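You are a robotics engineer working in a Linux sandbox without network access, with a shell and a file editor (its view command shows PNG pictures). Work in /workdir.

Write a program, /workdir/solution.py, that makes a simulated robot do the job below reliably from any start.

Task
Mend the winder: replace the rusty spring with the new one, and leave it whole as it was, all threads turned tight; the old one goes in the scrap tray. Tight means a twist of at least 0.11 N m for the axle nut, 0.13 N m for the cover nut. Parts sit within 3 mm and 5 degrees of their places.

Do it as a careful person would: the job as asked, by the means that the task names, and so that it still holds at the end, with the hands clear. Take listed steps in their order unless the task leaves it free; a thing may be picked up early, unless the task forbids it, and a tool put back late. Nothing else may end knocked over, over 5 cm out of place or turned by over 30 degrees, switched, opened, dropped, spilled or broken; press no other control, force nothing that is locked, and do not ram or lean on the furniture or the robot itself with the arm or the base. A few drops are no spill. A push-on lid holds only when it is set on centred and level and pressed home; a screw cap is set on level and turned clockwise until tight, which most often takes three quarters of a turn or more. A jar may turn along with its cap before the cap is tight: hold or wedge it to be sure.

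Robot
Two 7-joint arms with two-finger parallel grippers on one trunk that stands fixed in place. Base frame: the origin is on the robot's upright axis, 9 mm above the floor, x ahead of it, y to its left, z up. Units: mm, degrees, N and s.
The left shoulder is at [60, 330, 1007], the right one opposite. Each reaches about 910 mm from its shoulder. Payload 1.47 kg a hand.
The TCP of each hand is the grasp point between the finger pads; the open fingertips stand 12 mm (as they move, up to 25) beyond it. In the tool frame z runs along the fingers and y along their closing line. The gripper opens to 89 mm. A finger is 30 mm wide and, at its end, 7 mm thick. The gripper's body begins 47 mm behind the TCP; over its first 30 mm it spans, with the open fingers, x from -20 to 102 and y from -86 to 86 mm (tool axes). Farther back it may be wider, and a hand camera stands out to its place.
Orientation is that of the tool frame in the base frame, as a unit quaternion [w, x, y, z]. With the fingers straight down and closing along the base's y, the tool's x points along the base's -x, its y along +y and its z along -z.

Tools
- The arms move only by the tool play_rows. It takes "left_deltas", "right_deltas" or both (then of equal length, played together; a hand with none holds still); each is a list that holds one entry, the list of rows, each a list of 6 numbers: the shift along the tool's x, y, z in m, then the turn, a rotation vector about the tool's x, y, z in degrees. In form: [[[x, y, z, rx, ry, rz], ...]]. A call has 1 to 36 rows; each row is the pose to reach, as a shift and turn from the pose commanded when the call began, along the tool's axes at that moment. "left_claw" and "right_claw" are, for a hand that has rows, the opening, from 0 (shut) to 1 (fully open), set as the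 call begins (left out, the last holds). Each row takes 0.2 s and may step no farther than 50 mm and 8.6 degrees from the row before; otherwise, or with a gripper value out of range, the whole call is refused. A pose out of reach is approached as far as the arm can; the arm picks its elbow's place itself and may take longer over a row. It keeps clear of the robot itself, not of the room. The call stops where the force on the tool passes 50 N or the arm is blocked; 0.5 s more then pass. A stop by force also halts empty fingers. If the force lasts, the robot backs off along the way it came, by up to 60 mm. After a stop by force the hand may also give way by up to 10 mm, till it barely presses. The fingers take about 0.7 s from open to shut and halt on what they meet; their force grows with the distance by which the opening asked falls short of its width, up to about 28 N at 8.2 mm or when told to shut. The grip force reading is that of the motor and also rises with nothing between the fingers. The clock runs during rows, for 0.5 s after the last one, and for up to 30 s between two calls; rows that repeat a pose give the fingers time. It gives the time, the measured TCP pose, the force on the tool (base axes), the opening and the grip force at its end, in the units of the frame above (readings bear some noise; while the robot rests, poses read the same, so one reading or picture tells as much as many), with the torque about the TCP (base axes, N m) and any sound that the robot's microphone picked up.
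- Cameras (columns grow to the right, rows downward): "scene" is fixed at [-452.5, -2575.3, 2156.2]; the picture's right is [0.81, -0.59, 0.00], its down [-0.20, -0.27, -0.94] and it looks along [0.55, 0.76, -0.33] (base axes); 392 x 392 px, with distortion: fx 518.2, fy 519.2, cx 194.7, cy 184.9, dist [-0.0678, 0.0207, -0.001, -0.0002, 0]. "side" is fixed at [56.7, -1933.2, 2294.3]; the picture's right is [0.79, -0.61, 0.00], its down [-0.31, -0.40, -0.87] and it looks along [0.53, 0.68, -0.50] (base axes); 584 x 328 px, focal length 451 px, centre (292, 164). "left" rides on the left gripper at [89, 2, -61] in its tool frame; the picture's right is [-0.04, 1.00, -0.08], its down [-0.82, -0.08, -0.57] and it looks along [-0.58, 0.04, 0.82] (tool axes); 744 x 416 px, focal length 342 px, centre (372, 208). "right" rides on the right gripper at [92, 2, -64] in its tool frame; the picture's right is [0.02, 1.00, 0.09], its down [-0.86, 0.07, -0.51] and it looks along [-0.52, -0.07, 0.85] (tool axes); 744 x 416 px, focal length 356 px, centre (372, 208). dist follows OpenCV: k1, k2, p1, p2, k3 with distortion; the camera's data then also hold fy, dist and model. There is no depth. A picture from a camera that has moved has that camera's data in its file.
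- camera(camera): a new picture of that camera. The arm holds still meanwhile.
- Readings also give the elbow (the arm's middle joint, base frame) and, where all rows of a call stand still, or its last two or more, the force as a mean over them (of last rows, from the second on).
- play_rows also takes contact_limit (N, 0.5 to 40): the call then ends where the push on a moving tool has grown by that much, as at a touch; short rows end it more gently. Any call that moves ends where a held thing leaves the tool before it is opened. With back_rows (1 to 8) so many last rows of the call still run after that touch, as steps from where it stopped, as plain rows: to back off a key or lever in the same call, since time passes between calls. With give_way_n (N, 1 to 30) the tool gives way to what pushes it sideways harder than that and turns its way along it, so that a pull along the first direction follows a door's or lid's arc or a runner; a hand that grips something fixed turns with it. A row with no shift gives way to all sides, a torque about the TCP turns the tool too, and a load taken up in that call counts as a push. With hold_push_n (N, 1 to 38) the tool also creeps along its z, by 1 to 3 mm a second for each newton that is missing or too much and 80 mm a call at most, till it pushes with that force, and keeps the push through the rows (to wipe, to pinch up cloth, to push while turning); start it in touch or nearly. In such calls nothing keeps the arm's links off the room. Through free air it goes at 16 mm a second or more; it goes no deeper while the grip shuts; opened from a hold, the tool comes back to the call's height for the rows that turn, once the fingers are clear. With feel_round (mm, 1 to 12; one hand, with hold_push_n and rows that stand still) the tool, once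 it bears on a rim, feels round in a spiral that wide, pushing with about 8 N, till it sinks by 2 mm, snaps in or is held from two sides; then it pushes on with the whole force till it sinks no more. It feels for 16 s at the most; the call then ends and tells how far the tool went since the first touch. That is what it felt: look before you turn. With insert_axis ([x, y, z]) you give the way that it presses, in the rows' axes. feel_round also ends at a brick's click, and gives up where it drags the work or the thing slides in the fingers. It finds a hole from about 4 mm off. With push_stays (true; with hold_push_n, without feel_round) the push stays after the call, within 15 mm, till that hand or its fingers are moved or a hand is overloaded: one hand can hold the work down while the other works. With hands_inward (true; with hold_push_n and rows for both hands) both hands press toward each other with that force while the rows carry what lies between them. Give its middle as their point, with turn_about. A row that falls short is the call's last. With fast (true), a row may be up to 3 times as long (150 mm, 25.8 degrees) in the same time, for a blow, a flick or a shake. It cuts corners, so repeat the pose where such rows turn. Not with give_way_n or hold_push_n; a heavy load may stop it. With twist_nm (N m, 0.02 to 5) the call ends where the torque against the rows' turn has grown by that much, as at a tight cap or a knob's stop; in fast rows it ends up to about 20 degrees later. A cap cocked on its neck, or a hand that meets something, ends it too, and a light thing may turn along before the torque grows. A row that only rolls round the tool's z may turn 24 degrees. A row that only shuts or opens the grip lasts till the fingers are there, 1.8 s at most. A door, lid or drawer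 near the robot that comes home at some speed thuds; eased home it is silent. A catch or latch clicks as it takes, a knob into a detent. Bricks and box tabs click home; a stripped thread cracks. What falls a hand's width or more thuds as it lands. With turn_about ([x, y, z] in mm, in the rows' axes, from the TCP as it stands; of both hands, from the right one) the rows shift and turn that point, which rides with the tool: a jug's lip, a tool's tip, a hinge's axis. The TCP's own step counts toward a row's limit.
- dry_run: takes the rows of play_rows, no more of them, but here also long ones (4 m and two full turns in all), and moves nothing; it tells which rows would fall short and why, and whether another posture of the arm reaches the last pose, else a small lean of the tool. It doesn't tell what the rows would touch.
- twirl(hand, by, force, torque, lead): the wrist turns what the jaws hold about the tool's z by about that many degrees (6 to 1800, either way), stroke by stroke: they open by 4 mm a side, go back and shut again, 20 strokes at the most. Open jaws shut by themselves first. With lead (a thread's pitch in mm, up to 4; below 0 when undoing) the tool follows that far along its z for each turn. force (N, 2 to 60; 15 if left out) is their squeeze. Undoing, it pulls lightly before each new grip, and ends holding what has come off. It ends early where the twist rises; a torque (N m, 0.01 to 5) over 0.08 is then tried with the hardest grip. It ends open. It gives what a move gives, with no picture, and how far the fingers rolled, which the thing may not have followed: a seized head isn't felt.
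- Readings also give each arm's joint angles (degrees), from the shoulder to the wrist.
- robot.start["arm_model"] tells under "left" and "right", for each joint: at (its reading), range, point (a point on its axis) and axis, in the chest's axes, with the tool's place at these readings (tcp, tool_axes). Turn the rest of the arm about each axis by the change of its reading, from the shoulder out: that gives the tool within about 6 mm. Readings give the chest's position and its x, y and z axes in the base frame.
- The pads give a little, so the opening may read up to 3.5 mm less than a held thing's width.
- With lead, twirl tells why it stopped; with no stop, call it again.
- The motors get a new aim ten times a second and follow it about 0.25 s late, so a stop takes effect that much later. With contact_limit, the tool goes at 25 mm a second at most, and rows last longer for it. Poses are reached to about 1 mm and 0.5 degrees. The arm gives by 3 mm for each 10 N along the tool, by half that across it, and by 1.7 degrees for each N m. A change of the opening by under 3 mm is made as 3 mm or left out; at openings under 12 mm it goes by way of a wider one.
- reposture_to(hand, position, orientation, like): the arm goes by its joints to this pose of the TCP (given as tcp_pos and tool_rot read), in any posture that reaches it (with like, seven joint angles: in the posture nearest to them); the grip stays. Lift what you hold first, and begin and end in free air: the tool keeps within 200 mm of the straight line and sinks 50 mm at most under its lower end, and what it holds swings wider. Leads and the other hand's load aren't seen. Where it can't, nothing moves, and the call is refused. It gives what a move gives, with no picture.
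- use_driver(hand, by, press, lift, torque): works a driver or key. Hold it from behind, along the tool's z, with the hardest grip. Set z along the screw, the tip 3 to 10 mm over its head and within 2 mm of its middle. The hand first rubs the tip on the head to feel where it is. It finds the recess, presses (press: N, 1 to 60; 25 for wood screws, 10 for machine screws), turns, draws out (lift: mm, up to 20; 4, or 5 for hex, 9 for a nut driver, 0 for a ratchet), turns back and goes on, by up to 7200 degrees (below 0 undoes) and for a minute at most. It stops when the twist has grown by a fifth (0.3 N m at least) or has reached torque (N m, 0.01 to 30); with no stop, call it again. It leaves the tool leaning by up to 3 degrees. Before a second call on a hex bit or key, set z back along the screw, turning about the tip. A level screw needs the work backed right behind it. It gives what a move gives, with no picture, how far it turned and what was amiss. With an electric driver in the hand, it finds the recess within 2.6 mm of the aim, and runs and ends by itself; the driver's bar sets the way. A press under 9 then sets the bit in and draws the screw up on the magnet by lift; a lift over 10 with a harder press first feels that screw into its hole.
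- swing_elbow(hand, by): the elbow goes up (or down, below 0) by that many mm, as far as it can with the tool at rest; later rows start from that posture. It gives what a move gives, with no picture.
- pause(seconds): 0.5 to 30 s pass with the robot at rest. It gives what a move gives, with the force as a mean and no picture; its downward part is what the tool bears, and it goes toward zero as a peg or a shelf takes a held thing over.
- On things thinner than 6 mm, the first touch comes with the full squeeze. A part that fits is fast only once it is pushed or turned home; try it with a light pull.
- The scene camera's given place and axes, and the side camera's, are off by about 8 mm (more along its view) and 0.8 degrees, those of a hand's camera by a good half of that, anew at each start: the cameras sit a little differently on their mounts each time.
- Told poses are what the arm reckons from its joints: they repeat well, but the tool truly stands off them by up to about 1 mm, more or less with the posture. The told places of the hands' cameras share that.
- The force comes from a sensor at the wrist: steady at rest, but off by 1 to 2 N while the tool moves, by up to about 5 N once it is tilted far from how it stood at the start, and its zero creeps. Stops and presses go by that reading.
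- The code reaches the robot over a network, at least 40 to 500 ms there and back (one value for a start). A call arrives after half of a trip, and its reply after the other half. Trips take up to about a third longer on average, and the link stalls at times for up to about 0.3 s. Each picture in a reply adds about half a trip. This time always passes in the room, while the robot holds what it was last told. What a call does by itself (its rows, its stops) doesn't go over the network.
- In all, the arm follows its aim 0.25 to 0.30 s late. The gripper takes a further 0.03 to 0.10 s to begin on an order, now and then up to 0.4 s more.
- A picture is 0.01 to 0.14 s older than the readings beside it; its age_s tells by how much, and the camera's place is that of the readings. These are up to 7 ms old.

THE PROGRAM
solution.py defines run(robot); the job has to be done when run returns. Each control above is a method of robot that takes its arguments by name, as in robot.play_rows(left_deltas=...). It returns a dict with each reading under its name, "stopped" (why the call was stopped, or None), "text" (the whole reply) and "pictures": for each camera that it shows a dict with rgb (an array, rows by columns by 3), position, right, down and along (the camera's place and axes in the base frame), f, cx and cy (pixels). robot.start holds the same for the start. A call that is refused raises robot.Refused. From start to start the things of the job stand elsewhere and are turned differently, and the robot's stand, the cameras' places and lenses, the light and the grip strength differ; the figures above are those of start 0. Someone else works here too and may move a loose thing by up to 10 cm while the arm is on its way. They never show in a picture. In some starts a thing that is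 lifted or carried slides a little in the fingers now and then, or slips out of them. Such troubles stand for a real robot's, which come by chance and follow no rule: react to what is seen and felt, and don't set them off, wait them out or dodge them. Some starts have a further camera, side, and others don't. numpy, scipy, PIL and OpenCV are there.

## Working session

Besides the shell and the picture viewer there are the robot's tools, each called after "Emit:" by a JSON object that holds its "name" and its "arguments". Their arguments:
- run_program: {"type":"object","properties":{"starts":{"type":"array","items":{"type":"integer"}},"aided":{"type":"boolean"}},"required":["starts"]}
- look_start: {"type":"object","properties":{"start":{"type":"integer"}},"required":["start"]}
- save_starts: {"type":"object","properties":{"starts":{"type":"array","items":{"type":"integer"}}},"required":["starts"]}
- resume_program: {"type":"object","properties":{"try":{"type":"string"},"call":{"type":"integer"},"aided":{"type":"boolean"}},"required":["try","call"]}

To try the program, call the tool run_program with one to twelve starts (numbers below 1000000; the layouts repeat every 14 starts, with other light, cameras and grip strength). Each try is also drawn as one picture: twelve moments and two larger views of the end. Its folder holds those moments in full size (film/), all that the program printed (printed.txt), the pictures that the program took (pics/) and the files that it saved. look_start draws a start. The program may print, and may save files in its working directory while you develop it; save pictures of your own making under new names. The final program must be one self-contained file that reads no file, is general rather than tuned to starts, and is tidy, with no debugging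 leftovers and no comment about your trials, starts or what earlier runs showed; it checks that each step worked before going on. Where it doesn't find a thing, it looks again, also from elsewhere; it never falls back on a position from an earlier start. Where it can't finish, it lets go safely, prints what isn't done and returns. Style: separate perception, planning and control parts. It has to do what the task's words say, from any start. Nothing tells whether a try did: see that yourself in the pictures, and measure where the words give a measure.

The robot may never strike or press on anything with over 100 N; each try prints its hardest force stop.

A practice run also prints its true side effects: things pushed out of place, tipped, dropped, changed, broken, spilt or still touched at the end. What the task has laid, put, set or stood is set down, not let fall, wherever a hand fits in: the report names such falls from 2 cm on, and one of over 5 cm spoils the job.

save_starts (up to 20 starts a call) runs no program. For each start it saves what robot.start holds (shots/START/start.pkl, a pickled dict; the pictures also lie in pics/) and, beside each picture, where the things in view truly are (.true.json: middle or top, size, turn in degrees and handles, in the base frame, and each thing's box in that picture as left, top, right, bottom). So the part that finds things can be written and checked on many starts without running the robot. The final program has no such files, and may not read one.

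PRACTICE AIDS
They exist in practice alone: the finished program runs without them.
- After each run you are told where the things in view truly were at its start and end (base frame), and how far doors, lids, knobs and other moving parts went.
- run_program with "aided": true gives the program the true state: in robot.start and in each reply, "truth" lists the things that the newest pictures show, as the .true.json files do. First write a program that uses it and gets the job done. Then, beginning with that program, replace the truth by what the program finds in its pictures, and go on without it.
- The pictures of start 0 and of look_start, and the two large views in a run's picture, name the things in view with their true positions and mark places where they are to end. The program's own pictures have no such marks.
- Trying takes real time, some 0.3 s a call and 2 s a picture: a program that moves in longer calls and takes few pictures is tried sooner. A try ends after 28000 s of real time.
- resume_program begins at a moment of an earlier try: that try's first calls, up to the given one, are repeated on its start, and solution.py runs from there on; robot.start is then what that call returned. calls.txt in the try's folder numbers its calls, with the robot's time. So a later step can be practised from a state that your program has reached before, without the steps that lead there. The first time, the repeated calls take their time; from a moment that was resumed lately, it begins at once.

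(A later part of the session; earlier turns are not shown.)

```bash
cd /workdir && cat src/g_job.py
```

```text
@dataclass(eq=False)
class Part:
    kind: Kind
    seat: tuple  # the place of its foot in the winder's frame
    pose: Pose = None  # where it was last seen or left
    astray: bool = False  # whether it may have fallen or tipped since
    hidden_at: Pose = None  # where it could not be seen from close by


class Job:
    """The steps of the repair. Each begins with a look at where its part is, so it can be repeated."""
    TRIES = 12

    def __init__(self, robot):
        self.robot = robot
        self.arms = [Arm(robot, hand) for hand in ("left", "right")]
        self.main = self.winder = self.level = self.board = self.tray = None
        self.bumps = []  # where a finger has met something
        self.nuts = [Part(COVER_NUT, (*stud, 39)) for stud in STUDS]
        self.cover, self.reel = Part(COVER, (0, 0, 16)), Part(REEL, (0, 0, 16))
        self.old, self.new = Part(RUSTY_SPRING, (0, 0, 4)), Part(NEW_SPRING, (0, 0, 4))
        self.stack = [*self.nuts, self.cover, Part(AXLE_NUT, (0, 0, 42)), self.reel]
        self.parts = [*self.stack, self.old, self.new]

    # ---- the order of the work

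    def steps(self):
        return [("find the winder", self.survey, ()),
                *[(f"take off the {part.kind.name}", self.remove, (part,)) for part in [*self.stack, self.old]],
                ("lay the rusty spring in the scrap tray", self.scrap, (self.old,)),
                *[(f"fit the {part.kind.name}", self.install, (part,)) for part in [self.new, *self.stack[::-1]]]]

    def mend(self):
        """Does the job; returns the names of the steps that are not done."""
        steps = self.steps()
        try:
            while steps:
                self.attempt(*steps[0])
                del steps[0]
        except Failure as failure:
            print(f"Stopping: {failure}.")
        for arm in self.arms:
            self.withdraw(arm)
        return [name for name, _, _ in steps]

    def attempt(self, name, step, parts):
        for _ in range(self.TRIES):
            try:
                return step(*parts)
            except (Mishap, self.robot.Refused) as mishap:
                print(f"While trying to {name}: {mishap}.")
                for arm in self.arms:
                    self.free_hand(arm)
                for part in parts:
                    part.astray = True
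        raise Failure(f"could not {name}")

    def free_hand(self, arm):
        """After a mishap: lays down what the hand still carries, or lets go of what stands."""
        for tries_left in (2, 1, 0):
            with contextlib.suppress(Mishap, self.robot.Refused):
                if arm.part is not None and tries_left:
                    self.park(arm)
                elif arm.part is not None:
                    arm.slide(arm.aim.at_height(self.level).p)
                    self.release(arm, arm.pose @ arm.hold)
        arm.part = None
        if self.winder is not None and arm.aim.p[2] < self.clear_height(arm) - 1:
            arm.grip(arm.gap + 2 * FINGER_ROOM)
            arm.slide(arm.aim.at_height(self.clear_height(arm)).p, limit=10)

    def withdraw(self, arm):
        try:
            self.rest(arm)
        except (Mishap, self.robot.Refused) as mishap:
            print(f"The {arm.hand} arm did not get back to rest: {mishap}.")

    # ---- getting about

    def clear_height(self, arm, goal=None):
        """The TCP's height at which the fingers, and what they hold, pass over all on the way to a goal."""
        hanging, radius = 32.0, 60.0
        if arm.part is not None:
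            hanging = arm.aim.p[2] - arm.part.kind.solid(arm.aim @ arm.hold)[:, 2].min()
            radius = max(arm.part.kind.radius, arm.part.kind.width / 2 + 15)
        tall = [(self.winder @ (MIDDLE, 0, 0), 95), (self.cover.pose.p, 35)]
        if goal is not None and all(beside(point, arm.aim.p, goal.p) > radius + size for point, size in tall):
            return self.level + REEL.height + hanging + 6
        return self.level + (WINDER_HEIGHT if self.closed else 53) + hanging + 2

    def rest(self, arm):
        goal = arm.reach.rest()
        if np.linalg.norm(arm.aim.p - goal.p) > 20:
            arm.travel(goal, 0 if self.winder is None else self.clear_height(arm) + 40, OPEN)

    def untwist(self, arm):
        arm.move(arm.aim.at_height(arm.reach.rest().p[2] - 60))
        arm.unfold()

    def go(self, arm, goal, gap=None):
        """Takes an arm to a pose, with the other one out of its way."""
        for other in self.arms:
            if other is not arm:
                self.rest(other)
        if arm.twisted and arm.part is None:
            self.untwist(arm)
        arm.travel(goal, 0 if self.winder is None else self.clear_height(arm, goal), gap)

    def view_of(self, point, distance=230, arm=None, **how):
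        """A picture from above a point, or None where no arm gets there."""
        nearest = min(self.arms, key=lambda one: apart(point, one.reach.shoulder) - 110 * (one is self.main))
        arm = arm or nearest
        goal = arm.reach.viewpoint(arm.lens, point, distance, **how)
        if goal is None:
            return None
        self.go(arm, goal, OPEN)
        view = arm.look()
        if self.board is not None:
            self.board.update(view)
        return view

    # ---- finding things

    def survey(self):
        """Finds the winder, and learns how the cameras sit and where the board is free."""
        for arm in self.arms:
            arm.unfold()
        for arm in self.arms:
            for goal in arm.reach.lookouts():
                if arm.mount is None:
                    self.go(arm, goal, OPEN)
                    arm.mount = mount_from_fingers(arm.look())
        cover = self.first_sight_of_cover()
        arm = self.main = min(self.arms, key=lambda one: apart(cover.p, one.reach.shoulder))
        middle = cover @ (MIDDLE, 0, 23)
        views = [self.view_of(middle, 215, arm, aside=aside, least_tilt=tilt)
                 for aside, tilt in ((-45, 10), (45, 10), (10, 30))]
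        if None in views:
            raise Failure("the winder is out of reach")
        mount, sighting = mount_from_cover(views, np.zeros(6) if arm.mount is None else arm.mount, cover)
        if sighting.support < 0.6:
            raise Mishap("the views of the winder don't agree")
        arm.mount, self.winder = mount, sighting.pose.raised(-16)
        self.level = self.winder.p[2]
        for part in [*self.stack, self.old]:
            part.pose = self.seat(part)
        self.board = BoardMap(views[-1], self.winder.p.copy())
        for side in (-140, 140):
            view = self.view_of(self.winder.p + (-70, side, 0), 340, arm)
            view = view.without(COVER.solid(self.cover.pose, 5))
            self.new.pose = self.new.pose or spot(view, NEW_SPRING, self.winder.p, 360)
            self.tray = self.tray or spot_tray(view, self.level)
        self.find_tray()
        if self.new.pose is None:
            self.find(self.new)

    def first_sight_of_cover(self):
        for arm in self.arms:
            for goal in arm.reach.lookouts():
                self.go(arm, goal, OPEN)
                cover = spot_cover(arm.look().without_fingers())
                if cover is not None:
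                    return cover
        raise Failure("the winder is nowhere to be seen")

    def search_points(self, last):
        """Where to look for a thing: where it was, round there, and then all over the bench."""
        points = [self.winder.p + (x, y, 0) for y in (-300, -190, -80, 30, 140, 250) for x in (40, -40, -120)]
        if last is None:
            return points
        shifts = ((0, 0, 0), (0, 75, 0), (-60, 0, 0), (0, -75, 0), (60, 0, 0))
        last = last.at_height(min(last.p[2], self.level + 25)).p
        return [last + shift for shift in shifts] + sorted(points, key=lambda point: apart(point, last))

    def seat(self, part):
        return self.winder @ Pose(part.seat)

    def is_seated(self, part):
        """Whether the part is on its pin: a nut on its thread, any other right home."""
        if part.pose is None or part.kind.on_head or any(arm.part is part for arm in self.arms):
            return False
        off = self.seat(part).toward(part.pose)
        play = 4 + (part.kind.thread.length if part.kind.thread else 0)
        return apart(off, (0, 0)) < 3.5 and -5 < off[2] < play and part.pose.lean < (12 if part.kind.thread else 3)

    def is_beside_reel(self, part):
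        x, y, z = self.winder.inverse() @ part.pose.p
        return self.is_seated(self.reel) and not self.closed and abs(x - MIDDLE) < 72 and abs(y) < 51 and z < 25

    @property
    def closed(self):
        return self.is_seated(self.cover)

    def find(self, part):
        """Looks for a part till it is found, and notes where it is."""
        others = [other.pose @ (UP * other.kind.face[2]) for other in self.parts if other is not part and other.pose
                  and (other in self.nuts or other is self.cover or not self.is_seated(other))]
        kinds = [part.kind, OVERTURNED[part.kind]] if part.kind in OVERTURNED else [part.kind]
        views, yaw = [], (part.pose or self.winder).yaw
        for point in self.search_points(part.pose):
            view = self.view_of(point)
            if view is None:
                continue
            if part.pose is not None and not part.astray:
                pose = spot(view, part.kind, part.pose.p, 8, others)
                part.astray = pose is None
                if pose is not None:
                    part.pose = pose.at_height(part.pose.p[2])
                    return
            views.sort(key=lambda one: apart(one.camera.p, view.camera.p))
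            for other, kind in itertools.product(views[:2], kinds):
                pose = search([other, view], kind, Pose.level((*point[:2], self.level), yaw), others,
                              least_support=max(0.62, 0.8 - 0.05 * len(views)))
                if pose is not None:
                    part.kind = kind
                    self.note(part, pose, view)
                    return
            views.append(view)
        raise Failure(f"the {part.kind.name} is nowhere to be seen")

    def note(self, part, pose, view):
        """Notes a part's new pose; one whose middle is as low as it can be stands level."""
        if part is not self.cover and apart(pose.p, self.seat(part).p) < 25:
            with contextlib.suppress(Mishap):
                self.check_winder(view.without(part.kind.solid(pose)))
        sunk = self.level - part.kind.solid(pose, 0)[:, 2].min()
        pose = pose.raised(sunk if 0 < sunk < 8 else 0)
        seat, half = self.seat(part), UP * part.kind.height / 2
        upright = Pose.level(pose @ half - half, pose.yaw)
        z = seat.p[2] if apart(upright.p, seat.p) < 3.5 else self.level
        stands = abs(upright.p[2] - z) < 2.2 and pose.lean < TOPPLED
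        part.pose, part.astray = upright.at_height(z) if stands else pose, False

    def find_tray(self):
        for point in self.search_points(self.tray):
            view = self.view_of(point, 260)
            tray = None if view is None else spot_tray(view, self.level)
            if tray is not None:
                self.tray = tray
                return view
        raise Failure("the scrap tray is nowhere to be seen")

    def check_winder(self, view):
        """Measures the winder anew, as it has some play between its chocks."""
        if not self.closed and self.is_seated(self.reel):
            view = view.without(REEL.solid(self.seat(self.reel)))
        pose = measure_winder(view, self.winder.at_height(self.level), self.closed)
        if pose is None:
            raise Mishap("the winder is not where it was")
        seated = [part for part in self.parts if self.is_seated(part)]
        self.winder = pose
        for part in seated:
            part.pose = self.seat(part)

    def check_hold(self, arm):
        """Sees how the part lies in the hand; returns the view, with the part masked out."""
        kind = arm.part.kind
        view = arm.look()
        held = measure_held(view, kind, view.tool @ arm.hold)
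        if held is None:
            raise Mishap(f"the {kind.name} is not as it was gripped")
        arm.hold = view.tool.inverse() @ held
        return view.without(kind.solid(held))

    # ---- picking up and laying down

    def straddle(self, arm, part, yaw, tilt):
        """Brings the open fingers round a part, with a last look from just above it."""
        kind = part.kind
        above = max(kind.height - kind.tips + 20, self.level + 48 - part.pose.p[2] - kind.tips)
        above += 0.5 * min(part.pose.lean, 30)
        self.go(arm, grasp_askew(kind, part.pose, yaw, tilt).raised(above), kind.width + 2 * FINGER_ROOM)
        view = arm.look()
        if self.is_seated(part):
            self.check_winder(view)
        elif is_overturned(view, kind, part.pose):
            part.kind = OVERTURNED[kind]
            raise Mishap(f"the {kind.name} lies the other way up")
        else:
            pose = measure(view, kind, part.pose)
            if pose is None and (part.hidden_at is None or apart(part.hidden_at.p, part.pose.p) > 3):
                part.hidden_at = part.pose
                raise Mishap(f"the {kind.name} is not to be seen where it was")
            part.pose, part.hidden_at = pose or part.pose, None
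        goal = grasp_askew(kind, part.pose, yaw, tilt)
        closing = goal.R[:, 1]
        arm.move(goal.shifted((UP - closing * closing[2]) * (above - 8)))
        arm.slide(goal.p, gentle=2)
        if arm.pose.p[2] > goal.p[2] + 4:
            self.bumps += [arm.pose @ (0, side * (arm.gap / 2 + 4), fingertip(arm.gap)) for side in (1, -1)]
            raise Mishap(f"a finger met something beside the {kind.name}")

    def close_on(self, arm, part):
        """Grips a part without dragging at it; returns the force that the free hand read."""
        arm.grip(None)
        free_force = arm.force
        arm.grip(part.kind.width - 15)
        if not arm.holds(part.kind):
            raise Mishap(f"the fingers missed the {part.kind.name}")
        arm.relieve(free_force)
        return free_force

    def take(self, arm, part):
        """Notes that the part is in the hand; the fingers have centred it between them."""
        hold = arm.pose.inverse() @ part.pose
        arm.part, arm.hold = part, Pose(hold.p * (1, 0, 1), hold.R)

    def pick(self, arm, part, yaw, tilt):
        self.straddle(arm, part, yaw, tilt)
        free_force = self.close_on(arm, part)
        self.take(arm, part)
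        self.draw_up(arm, free_force)
        self.bumps = []
        if part.pose.p[2] == self.level:
            self.board.bare |= self.board.under(part.kind.solid(part.pose, 10))
        if part.pose.lean > 1:
            arm.move(arm.aim.at_height(max(self.clear_height(arm), arm.aim.p[2])))
            arm.move(self.carry_pose(arm, (arm.aim @ arm.hold).p))

    def draw_up(self, arm, free_force):
        """Lifts the held part gently off its footing or its pin; one that is caught is left there."""
< truncated lines 322-356 >
...9)
                if shove.on_top and met:
                    arm.drag(shove.way)
                elif not met:
                    arm.slide(shove.start.p + shove.way)
                arm.slide(arm.aim.at_height(self.clear_height(arm)).p, limit=10)
                return True
        return False

    def pick_loose(self, part, arms, least_tilt=0):
        """Picks a loose part up with whichever of the arms takes it best; returns that arm."""
        if part.kind.drums and part.pose.lean > TOPPLED:
            self.shove(part, plan_righting)
            raise Mishap(f"the {part.kind.name} lay on its side")
        grips = {arm: self.best_grip(arm, part, least_tilt) for arm in arms}
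        able = [arm for arm in arms if grips[arm] is not None]
        if not able:
            raise Failure(f"the {part.kind.name} is out of reach")
        arm = min(able, key=lambda one: grips[one].cost + 12 * (one is not self.main))
        if grips[arm].room < 2 and part is not self.cover and self.shove(part, plan_freeing):
            raise Mishap(f"the fingers had no room round the {part.kind.name}")
        if grips[arm].room < 0 and part.kind.thread and self.is_beside_reel(part):
            self.dig_out(part)
            raise Mishap(f"the {part.kind.name} lay in the housing")
        self.pick(arm, part, grips[arm].yaw, grips[arm].tilt)
        return arm

    def fetch(self, arm, part, tilt):
        """Gets a loose part into a hand with this tilt, by way of a free spot if need be."""
        grip = self.best_grip(arm, part, tilt)
        if grip is None or grip.tilt != tilt or grip.cost > tilt + 40 or part.pose.lean > 1:
            self.park(self.pick_loose(part, self.arms))
            self.find(part)
        self.pick_loose(part, [arm], tilt)

    def carry_pose(self, arm, foot, yaw=None):
        return carrying(arm.aim, arm.aim @ arm.hold, foot, yaw)

    def lay_down(self, arm, foot, yaw):
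        """Stands the held part on a point and lets go once it is borne."""
        goal = self.carry_pose(arm, foot, yaw)
        self.go(arm, goal.at_height(self.clear_height(arm, goal)))
        touched = arm.slide(goal.raised(-5).p, limit=2.5, gentle=9)
        held = arm.pose @ arm.hold
        self.board.bare &= ~self.board.under(arm.part.kind.solid(held))
        if not touched or arm.pose.p[2] > goal.p[2] + 9:
            raise Mishap(f"the {arm.part.kind.name} found no footing")
        self.release(arm, Pose.level(held.p, held.yaw).at_height(foot[2]))

    def release(self, arm, pose):
        part, arm.part = arm.part, None
        part.pose = pose
        arm.grip(part.kind.width + 2 * FINGER_ROOM)
        arm.move(arm.aim.at_height(self.clear_height(arm)))

    def free_cells(self, part):
        """Maps of where the board is free for a part: as last seen, and as far as all else is known."""
        taken = self.board.under(self.winder @ HOUSING_BULK, self.tray @ TRAY,
                                 *[other.kind.solid(other.pose) for other in self.parts if other is not part])
        return self.board.bare & ~taken, self.board.wood & ~taken

    def park(self, arm):
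        """Lays the held part on a free spot, from which the main arm can take it upright."""
        part = arm.part
        later = [other.kind for other in [*self.stack, self.old] if other is not part and self.is_seated(other)]
        toward = self.tray.p if part is self.old else arm.aim.p
        possible = arm.reach.covers(part.kind, self.board.points, arm.aim.lean if arm.aim.lean > 8 else 0)
        handy = possible & self.main.reach.covers(part.kind, self.board.points, 0)
        for free, reachable in itertools.product(self.free_cells(part), (handy, possible)):
            foot = plan_spot(self.board, free, reachable, part.kind, later, (arm.aim @ arm.hold).yaw, toward)
            if foot is not None:
                self.lay_down(arm, foot, arm.reach.bearing(foot) if arm.aim.lean > 8 else arm.aim.yaw)
                return
        raise Mishap(f"there is no room for the {part.kind.name}")

    def tumble(self, nut):
        """Takes a nut that stands on its head and lays it on its side, from where it can be tipped upright."""
        arm = self.main
        self.fetch(arm, nut, 0)
        goal = plan_tumble(self.board, self.free_cells(nut)[1], arm.reach, self.obstacles(nut), nut.kind, arm.hold)
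        if goal is None:
            raise Mishap(f"there is no room to turn the {nut.kind.name} over")
        self.go(arm, Pose(goal.p, tool_axes(goal.yaw, 0)).raised(95))
        arm.move(goal.raised(95))
        arm.slide(goal.raised(-4).p, gentle=8)
        nut.kind, nut.pose, arm.part = OVERTURNED[nut.kind], arm.pose @ arm.hold, None
        arm.grip(nut.kind.width + 2 * FINGER_ROOM)
        self.untwist(arm)

    def dig_out(self, nut):
        """Gets a nut out of the housing by taking the reel off for the while."""
        steps = [(f"take off the {part.kind.name}", self.remove, (part,)) for part in (self.reel, nut)]
        if self.is_seated(self.new):
            steps.append(("fit the reel", self.install, (self.reel,)))
        for step in steps:
            self.attempt(*step)

    # ---- taking apart

    def remove(self, part):
        self.find(part)
        if not self.is_seated(part):
            if (part.pose.p[2] == self.level and apart(part.pose.p, self.tray.p) > 60
                    and apart(part.pose.p, self.winder @ (MIDDLE, 0, 0)) > 95):
                return
            arm = self.pick_loose(part, self.arms)
        elif part.kind.thread:
            arm = self.unscrew(part)
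        else:
            arm = self.main
            self.pick(arm, part, self.square_yaw, self.seat_tilt(part))
        self.park(arm)

    def stroke(self, nut):
        stroke = plan_stroke(self.main.reach, nut.kind, self.seat(nut).p)
        if stroke is None:
            raise Failure(f"the {nut.kind.name} is out of reach")
        return stroke

    def seat_tilt(self, part):
        """The tilt with which the main arm holds a part at its seat."""
        if part.kind.thread:
            return self.stroke(part).tilt
        tilt = self.main.reach.least_tilt(part.kind, self.seat(part).p, self.square_yaw)
        if tilt is None:
            raise Failure("the winder is out of reach")
        return tilt

    def unscrew(self, nut):
        """Turns a nut off its thread, stroke by stroke, and lifts it clear."""
        arm, kind, thread, stroke = self.main, nut.kind, nut.kind.thread, self.stroke(nut)
        self.straddle(arm, nut, stroke.middle, stroke.tilt)
        axis, lead = nut.pose.p, thread.pitch * stroke.angle / 360
        arm.swing(axis, -stroke.angle / 2)
        for count in range(1, math.ceil((thread.turns + 3) * 360 / stroke.angle)):
            arm.swing(axis, stroke.angle, lead, gap=0)
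            if not arm.holds(kind):
                break
            arm.swing(axis, -stroke.angle, -lead, gap=kind.width + STROKE_ROOM)
            if count * stroke.angle / 360 > thread.turns + 0.3 and self.draw_off(arm, nut, axis):
                arm.swing(axis, stroke.middle - arm.aim.yaw, pace=12)
                return arm
        arm.swing(axis, stroke.middle - arm.aim.yaw, gap=kind.width + STROKE_ROOM)
        raise Mishap(f"the {kind.name} does not come off")

    def draw_off(self, arm, nut, axis):
        """Lifts an undone nut with a light pull while turning on; gives it back if it still holds."""
        start, length = arm.aim, nut.kind.thread.length
        arm.move(start.raised(length))
        free_force = self.close_on(arm, nut)
        nut.pose = self.seat(nut).raised(length)
        self.take(arm, nut)
        for angle, rise in ((20, 0.5), (10, 1.2), (10, 1.8), (10, 3)):
            arm.swing(axis, angle, rise, pace=8)
            if arm.force[2] < free_force[2] - 1.6:
                arm.part = None
                arm.move(arm.aim.at_height(start.p[2] + length))
                arm.swing(axis, start.yaw - arm.aim.yaw, -length, gap=nut.kind.width + STROKE_ROOM)
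                return False
        return True

    # ---- the old spring

    def scrap(self, spring):
        """Lays the rusty spring in the tray."""
        if self.is_in_tray(spring):
            return
        self.find(spring)
        arm = min(self.arms, key=lambda one: apart(self.tray.p, one.reach.shoulder))
        tilt = arm.reach.least_tilt(spring.kind, self.tray.p, self.tray_yaw(arm))
        if tilt is None:
            raise Failure("the scrap tray is out of reach")
        self.fetch(arm, spring, tilt)
        self.go(arm, self.carry_pose(arm, self.tray.p + UP * 36, self.tray_yaw(arm)))
        if not shows_tray(self.check_hold(arm), self.tray):
            raise Mishap("the tray is no longer where it was")
        self.lay_down(arm, self.tray @ (0, 0, TRAY_FLOOR), self.tray_yaw(arm))
        if not self.is_in_tray(spring):
            raise Mishap("the rusty spring is not to be seen in the tray")

    def is_in_tray(self, spring):
        view = self.find_tray().without_fingers()
        marks = round_marks(view, spring.kind, self.tray @ (0, 0, TRAY_FLOOR), 28)
        return any(score > 0.45 for score, _ in marks)

    def tray_yaw(self, arm):
        bearing = arm.reach.bearing(self.tray.p)
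        return bearing + wrapped(self.tray.yaw - bearing, 90)

    # ---- building up

    def install(self, part):
        self.find(part)
        if part.kind.on_head:
            self.tumble(part)
            raise Mishap(f"the {part.kind.name} stood on its head")
        if not self.is_seated(part):
            self.fetch(self.main, part, self.seat_tilt(part))
            self.put_on(part)
        elif part.kind.thread:
            stroke = self.stroke(part)
            self.straddle(self.main, part, stroke.middle, stroke.tilt)
            self.screw(part, 0)
        self.check_home(part)

    def check_home(self, part):
        seat = self.seat(part)
        aside = math.copysign(110, (self.winder @ (MIDDLE, 0, 0))[1] - seat.p[1])
        view = self.view_of(seat.p + (-20, aside, 0), 220, self.main) or self.view_of(self.winder.p, 260, self.main)
        self.check_winder(view)
        rise = measure_rise(view, part.kind, self.seat(part))
        if rise is None or rise > 2.5:
            raise Mishap(f"the {part.kind.name} is not home")

    def over_seat(self, arm, height):
        """The tool's pose that holds its part so high over that part's seat."""
        part, seat = arm.part, self.seat(arm.part)
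        if part is self.cover:
            return seat.raised(height) @ arm.hold.inverse()
        yaw = self.stroke(part).middle if part.kind.thread else self.square_yaw
        return self.carry_pose(arm, seat.p + UP * height, yaw)

    def put_on(self, part):
        """Lowers the held part over its pin: a nut to the start of its thread, others right home."""
        arm, kind = self.main, part.kind
        self.go(arm, self.over_seat(arm, max(kind.entry + 10, 57 - part.seat[2])))
        view = self.check_hold(arm)
        if part is not self.cover:
            self.check_winder(view)
        for height in (5, 3):
            arm.move(self.over_seat(arm, kind.entry + height))
        bottom, free_force = self.over_seat(arm, kind.thread.length if kind.thread else 0).p[2], arm.force
        for feel in (4, 4, 5) if kind.thread else (0, 3, 4, 5):
            if kind.thread or self.lower(arm, bottom) > 2.5:
                arm.press(feel)
            if arm.pose.p[2] < bottom + (1.5 if kind.thread else 2.5):
                break
        else:
            self.draw_up(arm, free_force)
            raise Mishap(f"the {kind.name} does not go on")
        if kind.thread:
            part.pose, arm.part = self.seat(part), None
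            self.screw(part, kind.thread.turns - 0.5)
        else:
            self.release(arm, self.seat(part))

    @staticmethod
    def lower(arm, bottom):
        """Goes down till the held part is borne; returns how far the tool then is above the height bottom."""
        arm.slide(arm.aim.at_height(bottom - 3).p, gentle=6)
        return arm.pose.p[2] - bottom

    def screw(self, nut, free_turns):
        """Turns a nut, which the fingers are round, down and tight; briskly for the first free_turns."""
        arm, kind, thread, stroke = self.main, nut.kind, nut.kind.thread, self.stroke(nut)
        axis, loose = self.seat(nut).p, kind.width + STROKE_ROOM
        arm.grip(loose + STROKE_ROOM)
        arm.move(grasp(kind, axis, stroke.middle, stroke.tilt))
        turned, tight, margins = 0.0, False, list(TORQUE_MARGINS)
        while not tight and margins and turned < (thread.turns + 3) * 360:
            brisk = turned + stroke.angle < free_turns * 360
            angle = stroke.angle if brisk else min(stroke.angle, 240)
            lead = thread.pitch * angle / 360
            start = grasp(kind, axis + UP * lead, stroke.high, stroke.tilt)
            arm.swing(axis, stroke.high - arm.aim.yaw, start.p[2] - arm.aim.p[2], gap=loose)
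            free_twist = arm.twist(axis)
            stopped = arm.swing(axis, -angle, -lead, gap=0, pace=22 if brisk else 7, twist_nm=0.1)
            turned += stroke.high - arm.aim.yaw + 10 * stopped
            if not arm.holds(kind):
                break
            if stopped or arm.twist(axis) - free_twist > 0.1:
                twist = self.tighten(arm, nut, stroke, thread.tight + margins[0])
                tight = twist >= thread.tight + margins[0]
                margins = margins[1:] if twist > 0.08 else margins
        arm.grip(loose)
        arm.swing(axis, stroke.middle - arm.aim.yaw)
        if not tight:
            raise Mishap(f"the {kind.name} does not come tight")

    def tighten(self, arm, nut, stroke, torque):
        """Takes a fresh grip and turns on in small steps, up to a torque; returns the most that the nut bore.

        Pads that slip on the nut's corners take hold again on its flats.
        """
        axis, half = self.seat(nut).p, min(27.0, stroke.angle / 2)
        arm.grip(nut.kind.width + STROKE_ROOM)
        arm.swing(axis, stroke.middle + half - arm.aim.yaw)
        arm.move(grasp(nut.kind, axis, stroke.middle + half, stroke.tilt))
        arm.grip(None)
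        free_twist = arm.twist(axis)
        free_force = self.close_on(arm, nut)
        most, first_gap = 0.0, arm.gap
        for count in range(int(2 * half / 3)):
            arm.play([arm.aim.swung(-3, axis)] * 3)
            most = max(most, arm.twist(axis) - free_twist)
            turns_freely = count >= 4 and most < 0.05 and abs(arm.gap - first_gap) < 0.5
            if most >= torque or turns_freely:
                break
            arm.relieve(free_force, 3)
        return most


def run(robot):
    left_undone = Job(robot).mend()
    if left_undone:
        print("Not done: " + "; ".join(left_undone) + ".")
    else:
        print("The winder is mended and the rusty spring is in the scrap tray.")
```

```bash
cd /workdir && sed -n 318,360p src/g_job.py; cat src/e_plan.py
```

```text
            arm.move(self.carry_pose(arm, (arm.aim @ arm.hold).p))

    def draw_up(self, arm, free_force):
        """Lifts the held part gently off its footing or its pin; one that is caught is left there."""
        part, start = arm.part, arm.aim.p
        held, seat = arm.aim @ arm.hold, self.seat(part)
        lift = max(10, (apart(held.p, seat.p) < 10) * (seat.p[2] + part.kind.entry + 3 - held.p[2]))
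        for _ in range(3):
            stopped = arm.slide(start + UP * lift)
            caught = arm.force[2] < free_force[2] - (2.0 if part.kind.thread else 3.5)
            if caught or not stopped:
                break
        if caught or stopped:
            arm.slide(start, limit=8)
            part.pose, arm.part = held, None
            raise Mishap(f"the {part.kind.name} is caught")

    @property
    def square_yaw(self):
        """The tool's yaw that closes the fingers along the winder's length."""
        return wrapped(self.winder.yaw + 90, 180)

    def obstacles(self, part):
        """Points on all that stands round a part."""
        return np.vstack([self.winder @ HOUSING_BULK, self.tray @ TRAY_RIM, *self.bumps]
                         + [other.pose @ other.kind.outline[:, :3] for other in self.parts if other is not part])

    def best_grip(self, arm, part, least_tilt=0):
        liked = self.square_yaw + (part.pose.yaw - self.winder.yaw if part is self.cover else 0)
        floor = self.level - BOARD_THICKNESS * (part.pose.p[2] < self.level - 5)
        return plan_grip(arm.reach, self.obstacles(part), floor, part.kind, part.pose, liked, least_tilt)

    def shove(self, part, plan):
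        """Moves a part with the shut fingertips of the nearest arm that has a plan; tells whether one had."""
        for arm in sorted(self.arms, key=lambda one: apart(part.pose.p, one.reach.shoulder)):
            shove = plan(arm.reach, self.obstacles(part), part.kind, part.pose)
            if shove is not None:
                self.go(arm, shove.start.at_height(max(self.clear_height(arm), shove.start.p[2] + 15)), 0)
                met = arm.slide(shove.start.p - UP * 5 * shove.on_top, gentle=9)
                if shove.on_top and met:
                    arm.drag(shove.way)
                elif not met:
                    arm.slide(shove.start.p + shove.way)
# ======================================================================================
# Planning
# ======================================================================================

TILTS = (0, 15, 20, 25, 30, 35, 40, 45)
FINGER_ROOM = 4.5  # between an open finger and the part
STROKE_ROOM = 7.5  # how far the fingers open to go back round a nut
HAND_BODY = ((-22, 115), (-86, 86), (-120, -47))


def tool_axes(yaw, tilt):
    """Fingers down with the camera toward yaw, their tips leaning that way by tilt."""
    return rotation(UP * yaw) @ rotation((0, -tilt, 0)) @ np.diag([1.0, -1.0, -1.0])


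def grasp(kind, foot, yaw, tilt):
    """The tool's pose for gripping an upright part; a tilted finger holds it by its low corner."""
    sin, cos = math.sin(math.radians(tilt)), math.cos(math.radians(tilt))
    behind = min(15 * cos, 3 * cos / max(sin, 1e-6))
    corner = Pose.level(foot, yaw) @ (-behind, 0, kind.tips - sin)
    axes = tool_axes(yaw, tilt)
    return Pose(corner - axes @ (-15, 0, fingertip(kind.width)), axes)


def grasp_askew(kind, pose, yaw, tilt):
    """The same grip on a part that may lean."""
    return Pose(pose.p, tipping(pose.axis)) @ grasp(kind, (0, 0, 0), yaw, tilt)


def poke(point, yaw, tilt):
    """The tool's pose that has the lowest part of its shut fingertips on a point."""
    axes = tool_axes(yaw, tilt)
    return Pose(point - axes @ (-15 * (tilt > 0), 0, fingertip(0)), axes)


class Reach:
    """Where an arm can put its tool."""
    ARM, HAND, WRIST_OFFSET = 640.0, 246.8, 76.0

    def __init__(self, shoulder):
        self.shoulder = shoulder

    def bearing(self, point):
        return heading(point - self.shoulder)

    def spare(self, tool):
        """How much of the arm's length is left at this pose; below 0 it is out of reach."""
        x, y, z = (tool @ (0, 0, -self.HAND) - self.shoulder) @ tool.R
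        return self.ARM - math.hypot(z, math.hypot(x, y) - self.WRIST_OFFSET)

    def has(self, tool, lift=0.0):
        return self.spare(tool) > 0 and self.spare(tool.raised(lift)) > 0

    def suits(self, tool):
        """Whether the hand can come down to this pose, with the wrist off its stops."""
        outward = rotation(UP * self.bearing(tool.p))[:, 0]
        return abs(tool.yaw) < 150 and tool.axis[2] < -0.6 and tool.axis @ outward > -0.2 and self.has(tool, 60)

    def least_tilt(self, kind, foot, yaw, lift=60.0):
        """The least tilt at which a part can be gripped there and lifted, or None."""
        return next((tilt for tilt in TILTS if self.has(grasp(kind, foot, yaw, tilt), lift)), None)

    def covers(self, kind, feet, tilt):
        """Which of these points of one level are in easy reach for a part held with that tilt."""
        ahead = [(self.shoulder[0] + distance, self.shoulder[1], feet[..., 2].max()) for distance in range(400, 950, 5)]
        farthest = max(foot for foot in ahead if self.has(grasp(kind, foot, 0, tilt), 60))
        return apart(feet, self.shoulder) < apart(farthest, self.shoulder) - 10

    def station(self, distance, yaw, tilt):
        """A pose just under the shoulder's height; yaw counts toward the robot's middle."""
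        yaw = -math.copysign(1, self.shoulder[1]) * yaw
        return Pose(Pose.level(self.shoulder, yaw) @ (distance, 0, -30), tool_axes(yaw, tilt))

    def rest(self):
        return self.station(560, 0, 0)

    def lookouts(self):
        return [self.station(distance, yaw, 22) for distance in (620, 540, 700) for yaw in (18, 40, -5)]

    def viewpoint(self, lens, target, distance, aside=0.0, least_tilt=20):
        """A pose from which the camera, mounted at lens, looks down on the target."""
        for tilt in range(least_tilt, 61, 5):
            axes = tool_axes(self.bearing(target) + aside, tilt)
            tool = Pose(target - axes @ (lens @ (0, -0.08 * distance, distance)), axes)
            if self.has(tool):
                return tool
        return None


@dataclass
class Stroke:
    """How a nut is turned: with this tilt, between these two yaws of the tool."""
    tilt: float
    low: float
    high: float

    @property
    def middle(self):
        return (self.low + self.high) / 2

    @property
    def angle(self):
        return self.high - self.low


def plan_stroke(reach, kind, foot):
    """The most upright grip that leaves room for a useful stroke, or None."""
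    if reach.has(grasp(kind, foot, 0, 0), 30):
        return Stroke(0, -150, 150)
    bearing = reach.bearing(foot)
    for wanted, tilt in itertools.product((55, 40, 25), TILTS[1:]):
        for half in range(70, wanted - 1, -5):
            if all(reach.has(grasp(kind, foot, bearing + yaw, tilt), 20) for yaw in (-half, 0, half)):
                return Stroke(tilt, bearing - half, bearing + half)
    return None


def nearby(obstacles, point):
    distances = apart(obstacles, point)
    return obstacles[distances < distances.min() + 130]


def clearance(tool, gap, obstacles, floor):
    """The room round the open hand: to the nearest obstacle point, or below 0 where it dips under the floor."""
    boxes = np.array([*finger_boxes(gap), HAND_BODY])
    lowest = min((tool @ list(itertools.product(*box)))[:, 2].min() for box in boxes)
    if lowest < floor - 0.5:
        return lowest - floor
    local = (tool.inverse() @ obstacles)[:, None]
    return np.maximum(boxes[..., 0] - local, local - boxes[..., 1]).max(2).min()


@dataclass
class Grip:
    cost: float
    yaw: float
    tilt: float
    room: float


def plan_grip(reach, obstacles, floor, kind, pose, liked_yaw, least_tilt):
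    """The best way to grip a loose part: upright, with room for the fingers and near a yaw. Or None."""
    grips, obstacles = [], nearby(obstacles, pose.p)
    for turn, tilt in itertools.product(range(-180, 180, 10), TILTS):
        yaw = wrapped(liked_yaw + turn)
        tool = grasp_askew(kind, pose, yaw, tilt)
        if tilt >= least_tilt and reach.suits(tool):
            room = clearance(tool, kind.width + 2 * FINGER_ROOM, obstacles, floor)
            grips.append(Grip((tilt + tool.lean) / 2 + abs(turn) / 10 + max(0.0, 6 - room) ** 2, yaw, tilt, room))
    return min(grips, key=lambda grip: grip.cost, default=None)


@dataclass
class Shove:
    """A level stroke of the shut fingertips, against a part or bearing on its top."""
    start: Pose
    way: np.ndarray
    on_top: bool


def free_ways(obstacles, kind, pose, distances):
    """The level shifts by which a round part can slide without meeting anything."""
    middle = pose @ (UP * kind.height / 2)
    obstacles = obstacles[obstacles[:, 2] > kind.solid(pose, 0)[:, 2].min() + 3]
    least = np.minimum(apart(obstacles, middle) - 1, kind.radius + 1)
    ways = [rotation(UP * bearing) @ (distance, 0, 0) for distance in distances for bearing in range(0, 360, 15)]
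    return [way for way in ways if all((apart(obstacles, middle + way * k / 8) > least).all() for k in range(9))]


def plan_shove(reach, obstacles, point, way, on_top):
    obstacles = nearby(obstacles, point)
    for tilt, turn in itertools.product(TILTS, range(90, 450, 15)):
        tool = poke(point, heading(way) + turn, tilt)
        if reach.suits(tool) and all(clearance(tool.shifted(way * k / 4), 0, obstacles, 0) > 1.5 for k in range(5)):
            return Shove(tool, way, on_top)
    return None


def plan_righting(reach, obstacles, kind, pose):
    """A shove that tips a lying nut onto its collar, or else pushes it, low down, to where it may be. Or None."""
    for way in sorted(free_ways(obstacles, kind, pose, [16]), key=lambda way: way @ pose.axis):
        along = way / np.linalg.norm(way)
        height = kind.radius * (0.5 if along @ pose.axis < -0.6 else -0.4)
        start = pose @ (UP * kind.height / 2) + UP * height - 30 * along
        shove = plan_shove(reach, obstacles, start, 42 * along, False)
        if shove is not None:
            return shove
    return None


def plan_freeing(reach, obstacles, kind, pose):
    """A shove that drags a part by its top to where the fingers have room round it, or None."""
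    ways = free_ways(obstacles, kind, pose, (15, 30, 45))
    for way in sorted(ways, key=lambda way: -min(kind.radius + 25, apart(obstacles, pose.p + way).min()))[:20]:
        shove = plan_shove(reach, obstacles, pose @ (UP * kind.height), way, True)
        grip = shove and plan_grip(reach, obstacles, 0, kind, pose.shifted(way), 0, 0)
        if grip and grip.room > 3:
            return shove
    return None


def footprint(kind, yaw):
    """The cells of the board's map that a part and the fingers round it need."""
    steps = np.arange(-42, 43) * BoardMap.CELL
    x, y = np.meshgrid(steps, steps)
    if kind is COVER:
        along, across, _ = np.moveaxis(np.stack([x, y, 0 * x], axis=-1) @ rotation(UP * yaw), -1, 0)
        return ((abs(along - MIDDLE) < 75 + 12) & (abs(across) < 54 + 12)).astype(np.uint8)
    return (np.hypot(x, y) < max(kind.radius + 12, kind.width / 2 + 24)).astype(np.uint8)


def plan_spot(board, free, reachable, kind, later, yaw, toward):
    """A spot for a part among the free and reachable cells of the board and near a point, or None.

    Room is left for the larger ones among the kinds that are to be laid down later.
    """
    free = free.astype(np.uint8)
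    larger = sorted((other for other in later if other.radius > kind.radius + 5), key=lambda other: -other.radius)
    for each in larger + [kind]:
        needed = footprint(each, yaw)
        fits = (cv2.erode(free, needed, borderValue=0) > 0) & reachable
        if not fits.any():
            continue
        distances = apart(board.points, toward if each is kind else board.centre)
        cell = np.unravel_index(np.where(fits, distances, np.inf).argmin(), fits.shape)
        if each is kind:
            return board.points[cell].copy()
        taken = np.zeros_like(free)
        taken[cell] = 1
        free[cv2.dilate(taken, needed[::-1, ::-1]) > 0] = 0
    return None


def plan_tumble(board, free, reach, obstacles, kind, hold):
    """The tool's pose that lays a held nut on its side at the near edge of the board, or None."""
    reachable = reach.covers(kind, board.points, 0)
    for aside in sorted(range(0, 500, 30), key=lambda aside: abs(aside - 350)):
        toward = reach.shoulder - (0, math.copysign(aside, reach.shoulder[1]), 0)
        foot = plan_spot(board, free, reachable, NEW_SPRING, [], 0, toward)
        if foot is not None:
            axes = tool_axes(reach.bearing(foot), 78)
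            tool = Pose(foot + UP * 17 - axes @ (hold @ (UP * kind.height / 2)), axes)
            if clearance(tool, OPEN, obstacles, 0) > 5:
                return tool
    return None


def carrying(tool, held, foot, yaw=None):
    """The tool's pose, at this yaw, that stands the held part upright on foot.

    held is the part's pose while the tool is at tool.
    """
    turn = tipping(held.axis).T
    upright = Pose(foot + turn @ (tool.p - held.p), turn @ tool.R)
    return upright if yaw is None else upright.swung(yaw - upright.yaw, foot)
```

```bash
cd /workdir && cat src/a_base.py src/f_arm.py; cat dev/loop.py
```

```text
"""Mend the winder: swap its rusty spring for the new one and scrap the old one.

The arm nearer to the winder takes it apart and builds it up again; the other arm
fetches and delivers what lies beyond the first one's reach. Units: mm, degrees, N, N m.
"""
import contextlib
import copy
import itertools
import math
from dataclasses import dataclass, replace

import cv2
import numpy as np
from scipy.spatial.transform import Rotation

# ======================================================================================
# Geometry
# ======================================================================================

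UP = np.array([0.0, 0.0, 1.0])


def rotation(vector):
    """The matrix of a rotation vector in degrees."""
    return cv2.Rodrigues(np.radians(np.asarray(vector, float)))[0]


def rotation_vector(matrix):
    return Rotation.from_matrix(matrix).as_rotvec(degrees=True)


def tipping(axis):
    """The shortest rotation that takes the vertical to an axis."""
    return Rotation.from_quat([*np.cross(UP, axis), 1 + axis[2] + 1e-9]).as_matrix()


def heading(vector):
    return math.degrees(math.atan2(vector[1], vector[0]))


def wrapped(angle, period=360.0):
    return (angle + period / 2) % period - period / 2


def apart(a, b):
    """The level distance between points."""
    return np.linalg.norm(np.asarray(a)[..., :2] - np.asarray(b)[..., :2], axis=-1)


def beside(point, a, b):
    """The level distance of a point from the straight way between two others."""
    way = (b - a) * (1, 1, 0)
    return apart(point, a + way * np.clip((point - a) @ way / max(way @ way, 1e-6), 0, 1))


class Pose:
    """A frame, given by its origin p and its axes R."""

    def __init__(self, p=(0, 0, 0), R=None):
        self.p = np.array(p, float)
        self.R = np.eye(3) if R is None else R

    @staticmethod
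    def level(p, yaw):
        return Pose(p, rotation(UP * yaw))

    def __matmul__(self, other):
        """Takes a pose or points out of this frame."""
        if isinstance(other, Pose):
            return Pose(self @ other.p, self.R @ other.R)
        return np.asarray(other, float) @ self.R.T + self.p

    def inverse(self):
        return Pose(-self.p @ self.R, self.R.T)

    def shifted(self, by):
        return Pose(self.p + by, self.R)

    def raised(self, by):
        return self.shifted(UP * by)

    def at_height(self, z):
        return self.raised(z - self.p[2])

    def nudged(self, by):
        """Shifted by by[:3] and turned about its origin by by[3:]."""
        return Pose(self.p + by[:3], rotation(by[3:]) @ self.R)

    def toward(self, other):
        """The nudge that leads to another pose."""
        return np.r_[other.p - self.p, rotation_vector(other.R @ self.R.T)]

    def swung(self, angle, about):
        """Turned about the vertical through a point."""
        turn = rotation(UP * angle)
        return Pose(about + turn @ (self.p - about), turn @ self.R)

    @property
    def axis(self):
        return self.R[:, 2]

    @property
    def yaw(self):
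        return heading(self.R[:, 0])

    @property
    def lean(self):
        """The angle between the frame's z and the vertical."""
        return math.degrees(math.acos(min(1.0, abs(self.R[2, 2]))))


# ======================================================================================
# Control
# ======================================================================================

OPEN = 89.0
TORQUE_MARGINS = (0.08, 0.07, 0.06, 0.05, 0.04, 0.03, 0.02)  # sought beyond tight; less each time the pads slip
WORK_POSTURE = (0.0, 15.0, 0.0, 95.0, 0.0, 68.0, 0.0)


class Mishap(Exception):
    """A step didn't work, and may be tried again."""


class Failure(Exception):
    """The job can't go on."""


class Arm:
    """One arm with its gripper and camera."""

    def __init__(self, robot, hand):
        self.robot, self.hand = robot, hand
        start = robot.start
        self.reach = Reach(np.add(start["chest position"], start["arm_model"][hand]["point"][1]))
        self.read(start)
        self.aim = self.pose
        self.lens = self.pose.inverse() @ camera_pose(start["pictures"][hand])
        self.mount = mount_from_fingers(View(start["pictures"][hand], self.pose, self.gap, np.zeros(6)))
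        self.part = None  # the part in the hand,
        self.hold = None  # and its pose in the tool frame

    def read(self, reply):
        w, x, y, z = reply[f"{self.hand}_tool_rot"]
        self.pose = Pose(reply[f"{self.hand}_tcp_pos"], Rotation.from_quat([x, y, z, w]).as_matrix())
        self.gap = reply[f"{self.hand}_finger_gap"]
        self.force = np.array(reply.get(f"{self.hand}_mean force", reply[f"{self.hand}_wrist_force"]), float)
        self.torque = np.array(reply[f"{self.hand}_torque"], float)
        self.twisted = abs(reply[f"{self.hand}_joint angles"][4]) > 95

    def look(self):
        picture = self.robot.camera(camera=self.hand)["pictures"][self.hand]
        mount = np.zeros(6) if self.mount is None else self.mount
        return View(picture, camera_pose(picture) @ self.lens.inverse(), self.gap, mount)

    def unfold(self):
        """Goes to rest in the posture that puts the camera on the far side of the hand."""
        goal = self.reach.rest()
        x, y, z, w = Rotation.from_matrix(goal.R).as_quat().tolist()
        self.read(self.robot.reposture_to(hand=self.hand, position=goal.p.tolist(), orientation=[w, x, y, z],
                                          like=list(WORK_POSTURE)))
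        self.aim = self.pose

    def play(self, path, gap=None, **options):
        """Plays a list of poses; tells whether the call was stopped."""
        steps = [self.aim.inverse() @ pose for pose in path]
        options[f"{self.hand}_deltas"] = [[np.r_[step.p / 1000, rotation_vector(step.R)].tolist() for step in steps]]
        if gap is not None:
            options[f"{self.hand}_claw"] = min(1.0, gap / OPEN)
        reply = self.robot.play_rows(**options)
        self.read(reply)
        self.aim = self.pose if reply["stopped"] or "hold_push_n" in options else path[-1]
        return bool(reply["stopped"])

    def move(self, *goals, gap=None):
        """Goes through free air from goal to goal, easing into and out of each leg."""
        path, start = [], self.aim
        for goal in goals:
            turn = goal.yaw - start.yaw  # the long way round if need be, as the wrist has its stop behind
            change = start.toward(goal.swung(-turn, goal.p))
            length, angle = np.linalg.norm(change[:3]), math.hypot(turn, np.linalg.norm(change[3:]))
            count = math.ceil(max(1, length / 30, math.sqrt(length / 4), angle / 10))
            for share in (1 - np.cos(np.linspace(0, math.pi, count + 1)[1:])) / 2:
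                pose = start.nudged(change * share)
                path.append(pose.swung(turn * share, pose.p))
            start = goal
        for first in range(0, len(path), 36):
            if self.play(path[first:first + 36], gap, fast=True):
                self.check_load()
                raise Mishap("a move was stopped")
        self.check_load()
        error = self.aim.toward(self.pose)
        if np.linalg.norm(error) < 3:
            self.aim = self.aim.nudged(0.35 * error)  # takes out a lasting offset, but not the scatter
            return
        self.aim = self.pose
        self.slide(goals[-1].p)
        if np.linalg.norm(goals[-1].toward(self.pose)) > 5:
            raise Mishap("a move fell short")

    def travel(self, goal, clear, gap=None):
        """Goes up, across with the TCP at least at the height clear, and down to the goal."""
        corners = [pose.at_height(clear) for pose in (self.aim, goal) if pose.p[2] < clear - 1]
        self.move(*corners, goal, gap=gap)

    def grip(self, gap):
        self.play([self.aim] * 3, gap)

    def slide(self, point, limit=3.0, gentle=0.0):
        """Goes straight to a point, the last gentle mm slowly; tells whether it met something."""
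        way = point - self.aim.p
        path, length = [], np.linalg.norm(way)
        left = length
        while left > 0.01:
            left -= min(left, 1.2) if left < gentle + 1.2 else min(5.0, left - gentle)
            path.append(self.aim.shifted(way * (1 - left / length)))
        met = any(self.play(path[first:first + 36], contact_limit=limit) for first in range(0, len(path), 36))
        self.check_load()
        return met

    def press(self, feel=0):
        """Presses the held part down lightly, and feels round so many mm for its hole."""
        spiral = {"feel_round": feel} if feel else {}
        self.play([self.aim] * 5, hold_push_n=5 if feel else 7, insert_axis=(-UP @ self.aim.R).tolist(), **spiral)
        self.check_load()

    def drag(self, way):
        """Goes a level way while pressing down lightly."""
        path = [self.aim] * 5 + [self.aim.shifted(way * share) for share in np.linspace(0, 1, 10)]
        self.play(path, hold_push_n=5, insert_axis=(-UP @ self.aim.R).tolist())

    def swing(self, axis, angle, rise=0.0, gap=None, pace=25.0, **options):
        """Turns about the vertical through a point, after setting the fingers if a gap is given."""
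        count = max(1, math.ceil(abs(angle) / pace))
        shares = np.arange(0 if gap is not None else 1, count + 1) / count
        path = [self.aim.swung(angle * share, axis).raised(rise * share) for share in shares]
        return self.play(path, gap, fast=pace > 8.5, **options)

    def relieve(self, free_force, tolerance=1.2):
        """Gives way sideways till the gripped thing no longer pushes on the hand."""
        for _ in range(4):
            push = (self.force - free_force) * (1, 1, 0)
            if np.linalg.norm(push) < tolerance:
                break
            self.play([self.aim.shifted(np.clip(0.18 * push, -1.5, 1.5))] * 3)

    def twist(self, axis):
        """The torque on the tool about the vertical through a point."""
        return self.torque[2] + np.cross(self.pose.p - axis, self.force)[2] / 1000

    def holds(self, kind):
        return abs(self.gap - kind.width) < 3.5

    def check_load(self):
        if self.part is not None and not self.holds(self.part.kind):
            part, self.part = self.part, None
            part.pose = self.pose @ self.hold
            raise Mishap(f"the {part.kind.name} slipped out")



# drop loop
_S['tmax']=2000; _S['pmax']=260
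_rng=np.random.default_rng(); _out=[]
_COUNTS=COUNTS
_quiet=print
def print(*a): _L('!!',*a)
def _drop(j,part):
    j.find(part)
    if j.is_seated(part): j.remove(part); j.find(part)
    if part.kind.on_head: j.tumble(part); raise Mishap('tumbled')
    a=j.pick_loose(part,j.arms)
    if a is not j.main or a.aim.lean>8:
        j.park(a); j.find(part); a=j.pick_loose(part,[j.main])
    for _ in range(100):
        u=_rng.random()
        foot=j.winder@(MIDDLE+_rng.uniform(-130,130),0,0)+(_rng.uniform(-120,50),0,0) if u<.7 else j.seat(part).p
        goal=j.carry_pose(a,foot); goal=goal.at_height(j.clear_height(a))
        if a.reach.has(goal) and apart(goal.p,a.aim.p)>60: break
    a.move(a.aim.at_height(goal.p[2])); s=a.aim; ch=s.toward(goal); n=math.ceil(max(apart(goal.p,s.p)/30,math.sqrt(apart(goal.p,s.p)/4)))
    path=[s.nudged(ch*k) for k in (1-np.cos(np.linspace(0,math.pi,n+1)[1:]))/2]
    i=int(_rng.integers(0,n)); w=part.kind.width
    if i: a.play(path[:i],fast=True)
    a.play((path[i:]+[path[-1]]*2)[:2],w+14,fast=True); _L('   DROP',part.kind.name,'at',j.winder.inverse()@(a.aim@a.hold).p)
    part.pose=a.pose@a.hold; a.part=None; part.astray=True; _S['fresh']=part
_look1=Arm.look
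def _look2(a):
    v=_look1(a); p=_S.pop('fresh',None)
    if p is not None:
        t=_true(p.kind.name,p.pose.p); _out.append('%s'%(t and t[1])); _L('   FELL',p.kind.name,t and t[1],t and _S['job'].winder.inverse()@t[0].p)
    return v
_look2.__code__=_look2.__code__.replace(co_name='_look'); Arm.look=_look2
def _mend(j):
    j.attempt('survey',j.survey,())
    try:
        for part,n in zip(j.parts,_COUNTS):
            if not any(_COUNTS[j.parts.index(part):]): break
            if part is not j.new: j.attempt('take off '+part.kind.name,j.remove,(part,))
            if not n: continue
            _out.append('|'+part.kind.name[:4])
            try:
                for k in range(n): j.attempt('drop '+part.kind.name,lambda p:_drop(j,p),(part,))
                j.attempt('clear '+part.kind.name,j.remove,(part,))
            except Failure as f:
                _L('!! FAILURE',f); _out.append('FAIL(v%d)'%_S['pic']); j.bumps=[]
    finally: _print(' '.join(_out))
    return []
Job.mend=_mend
```

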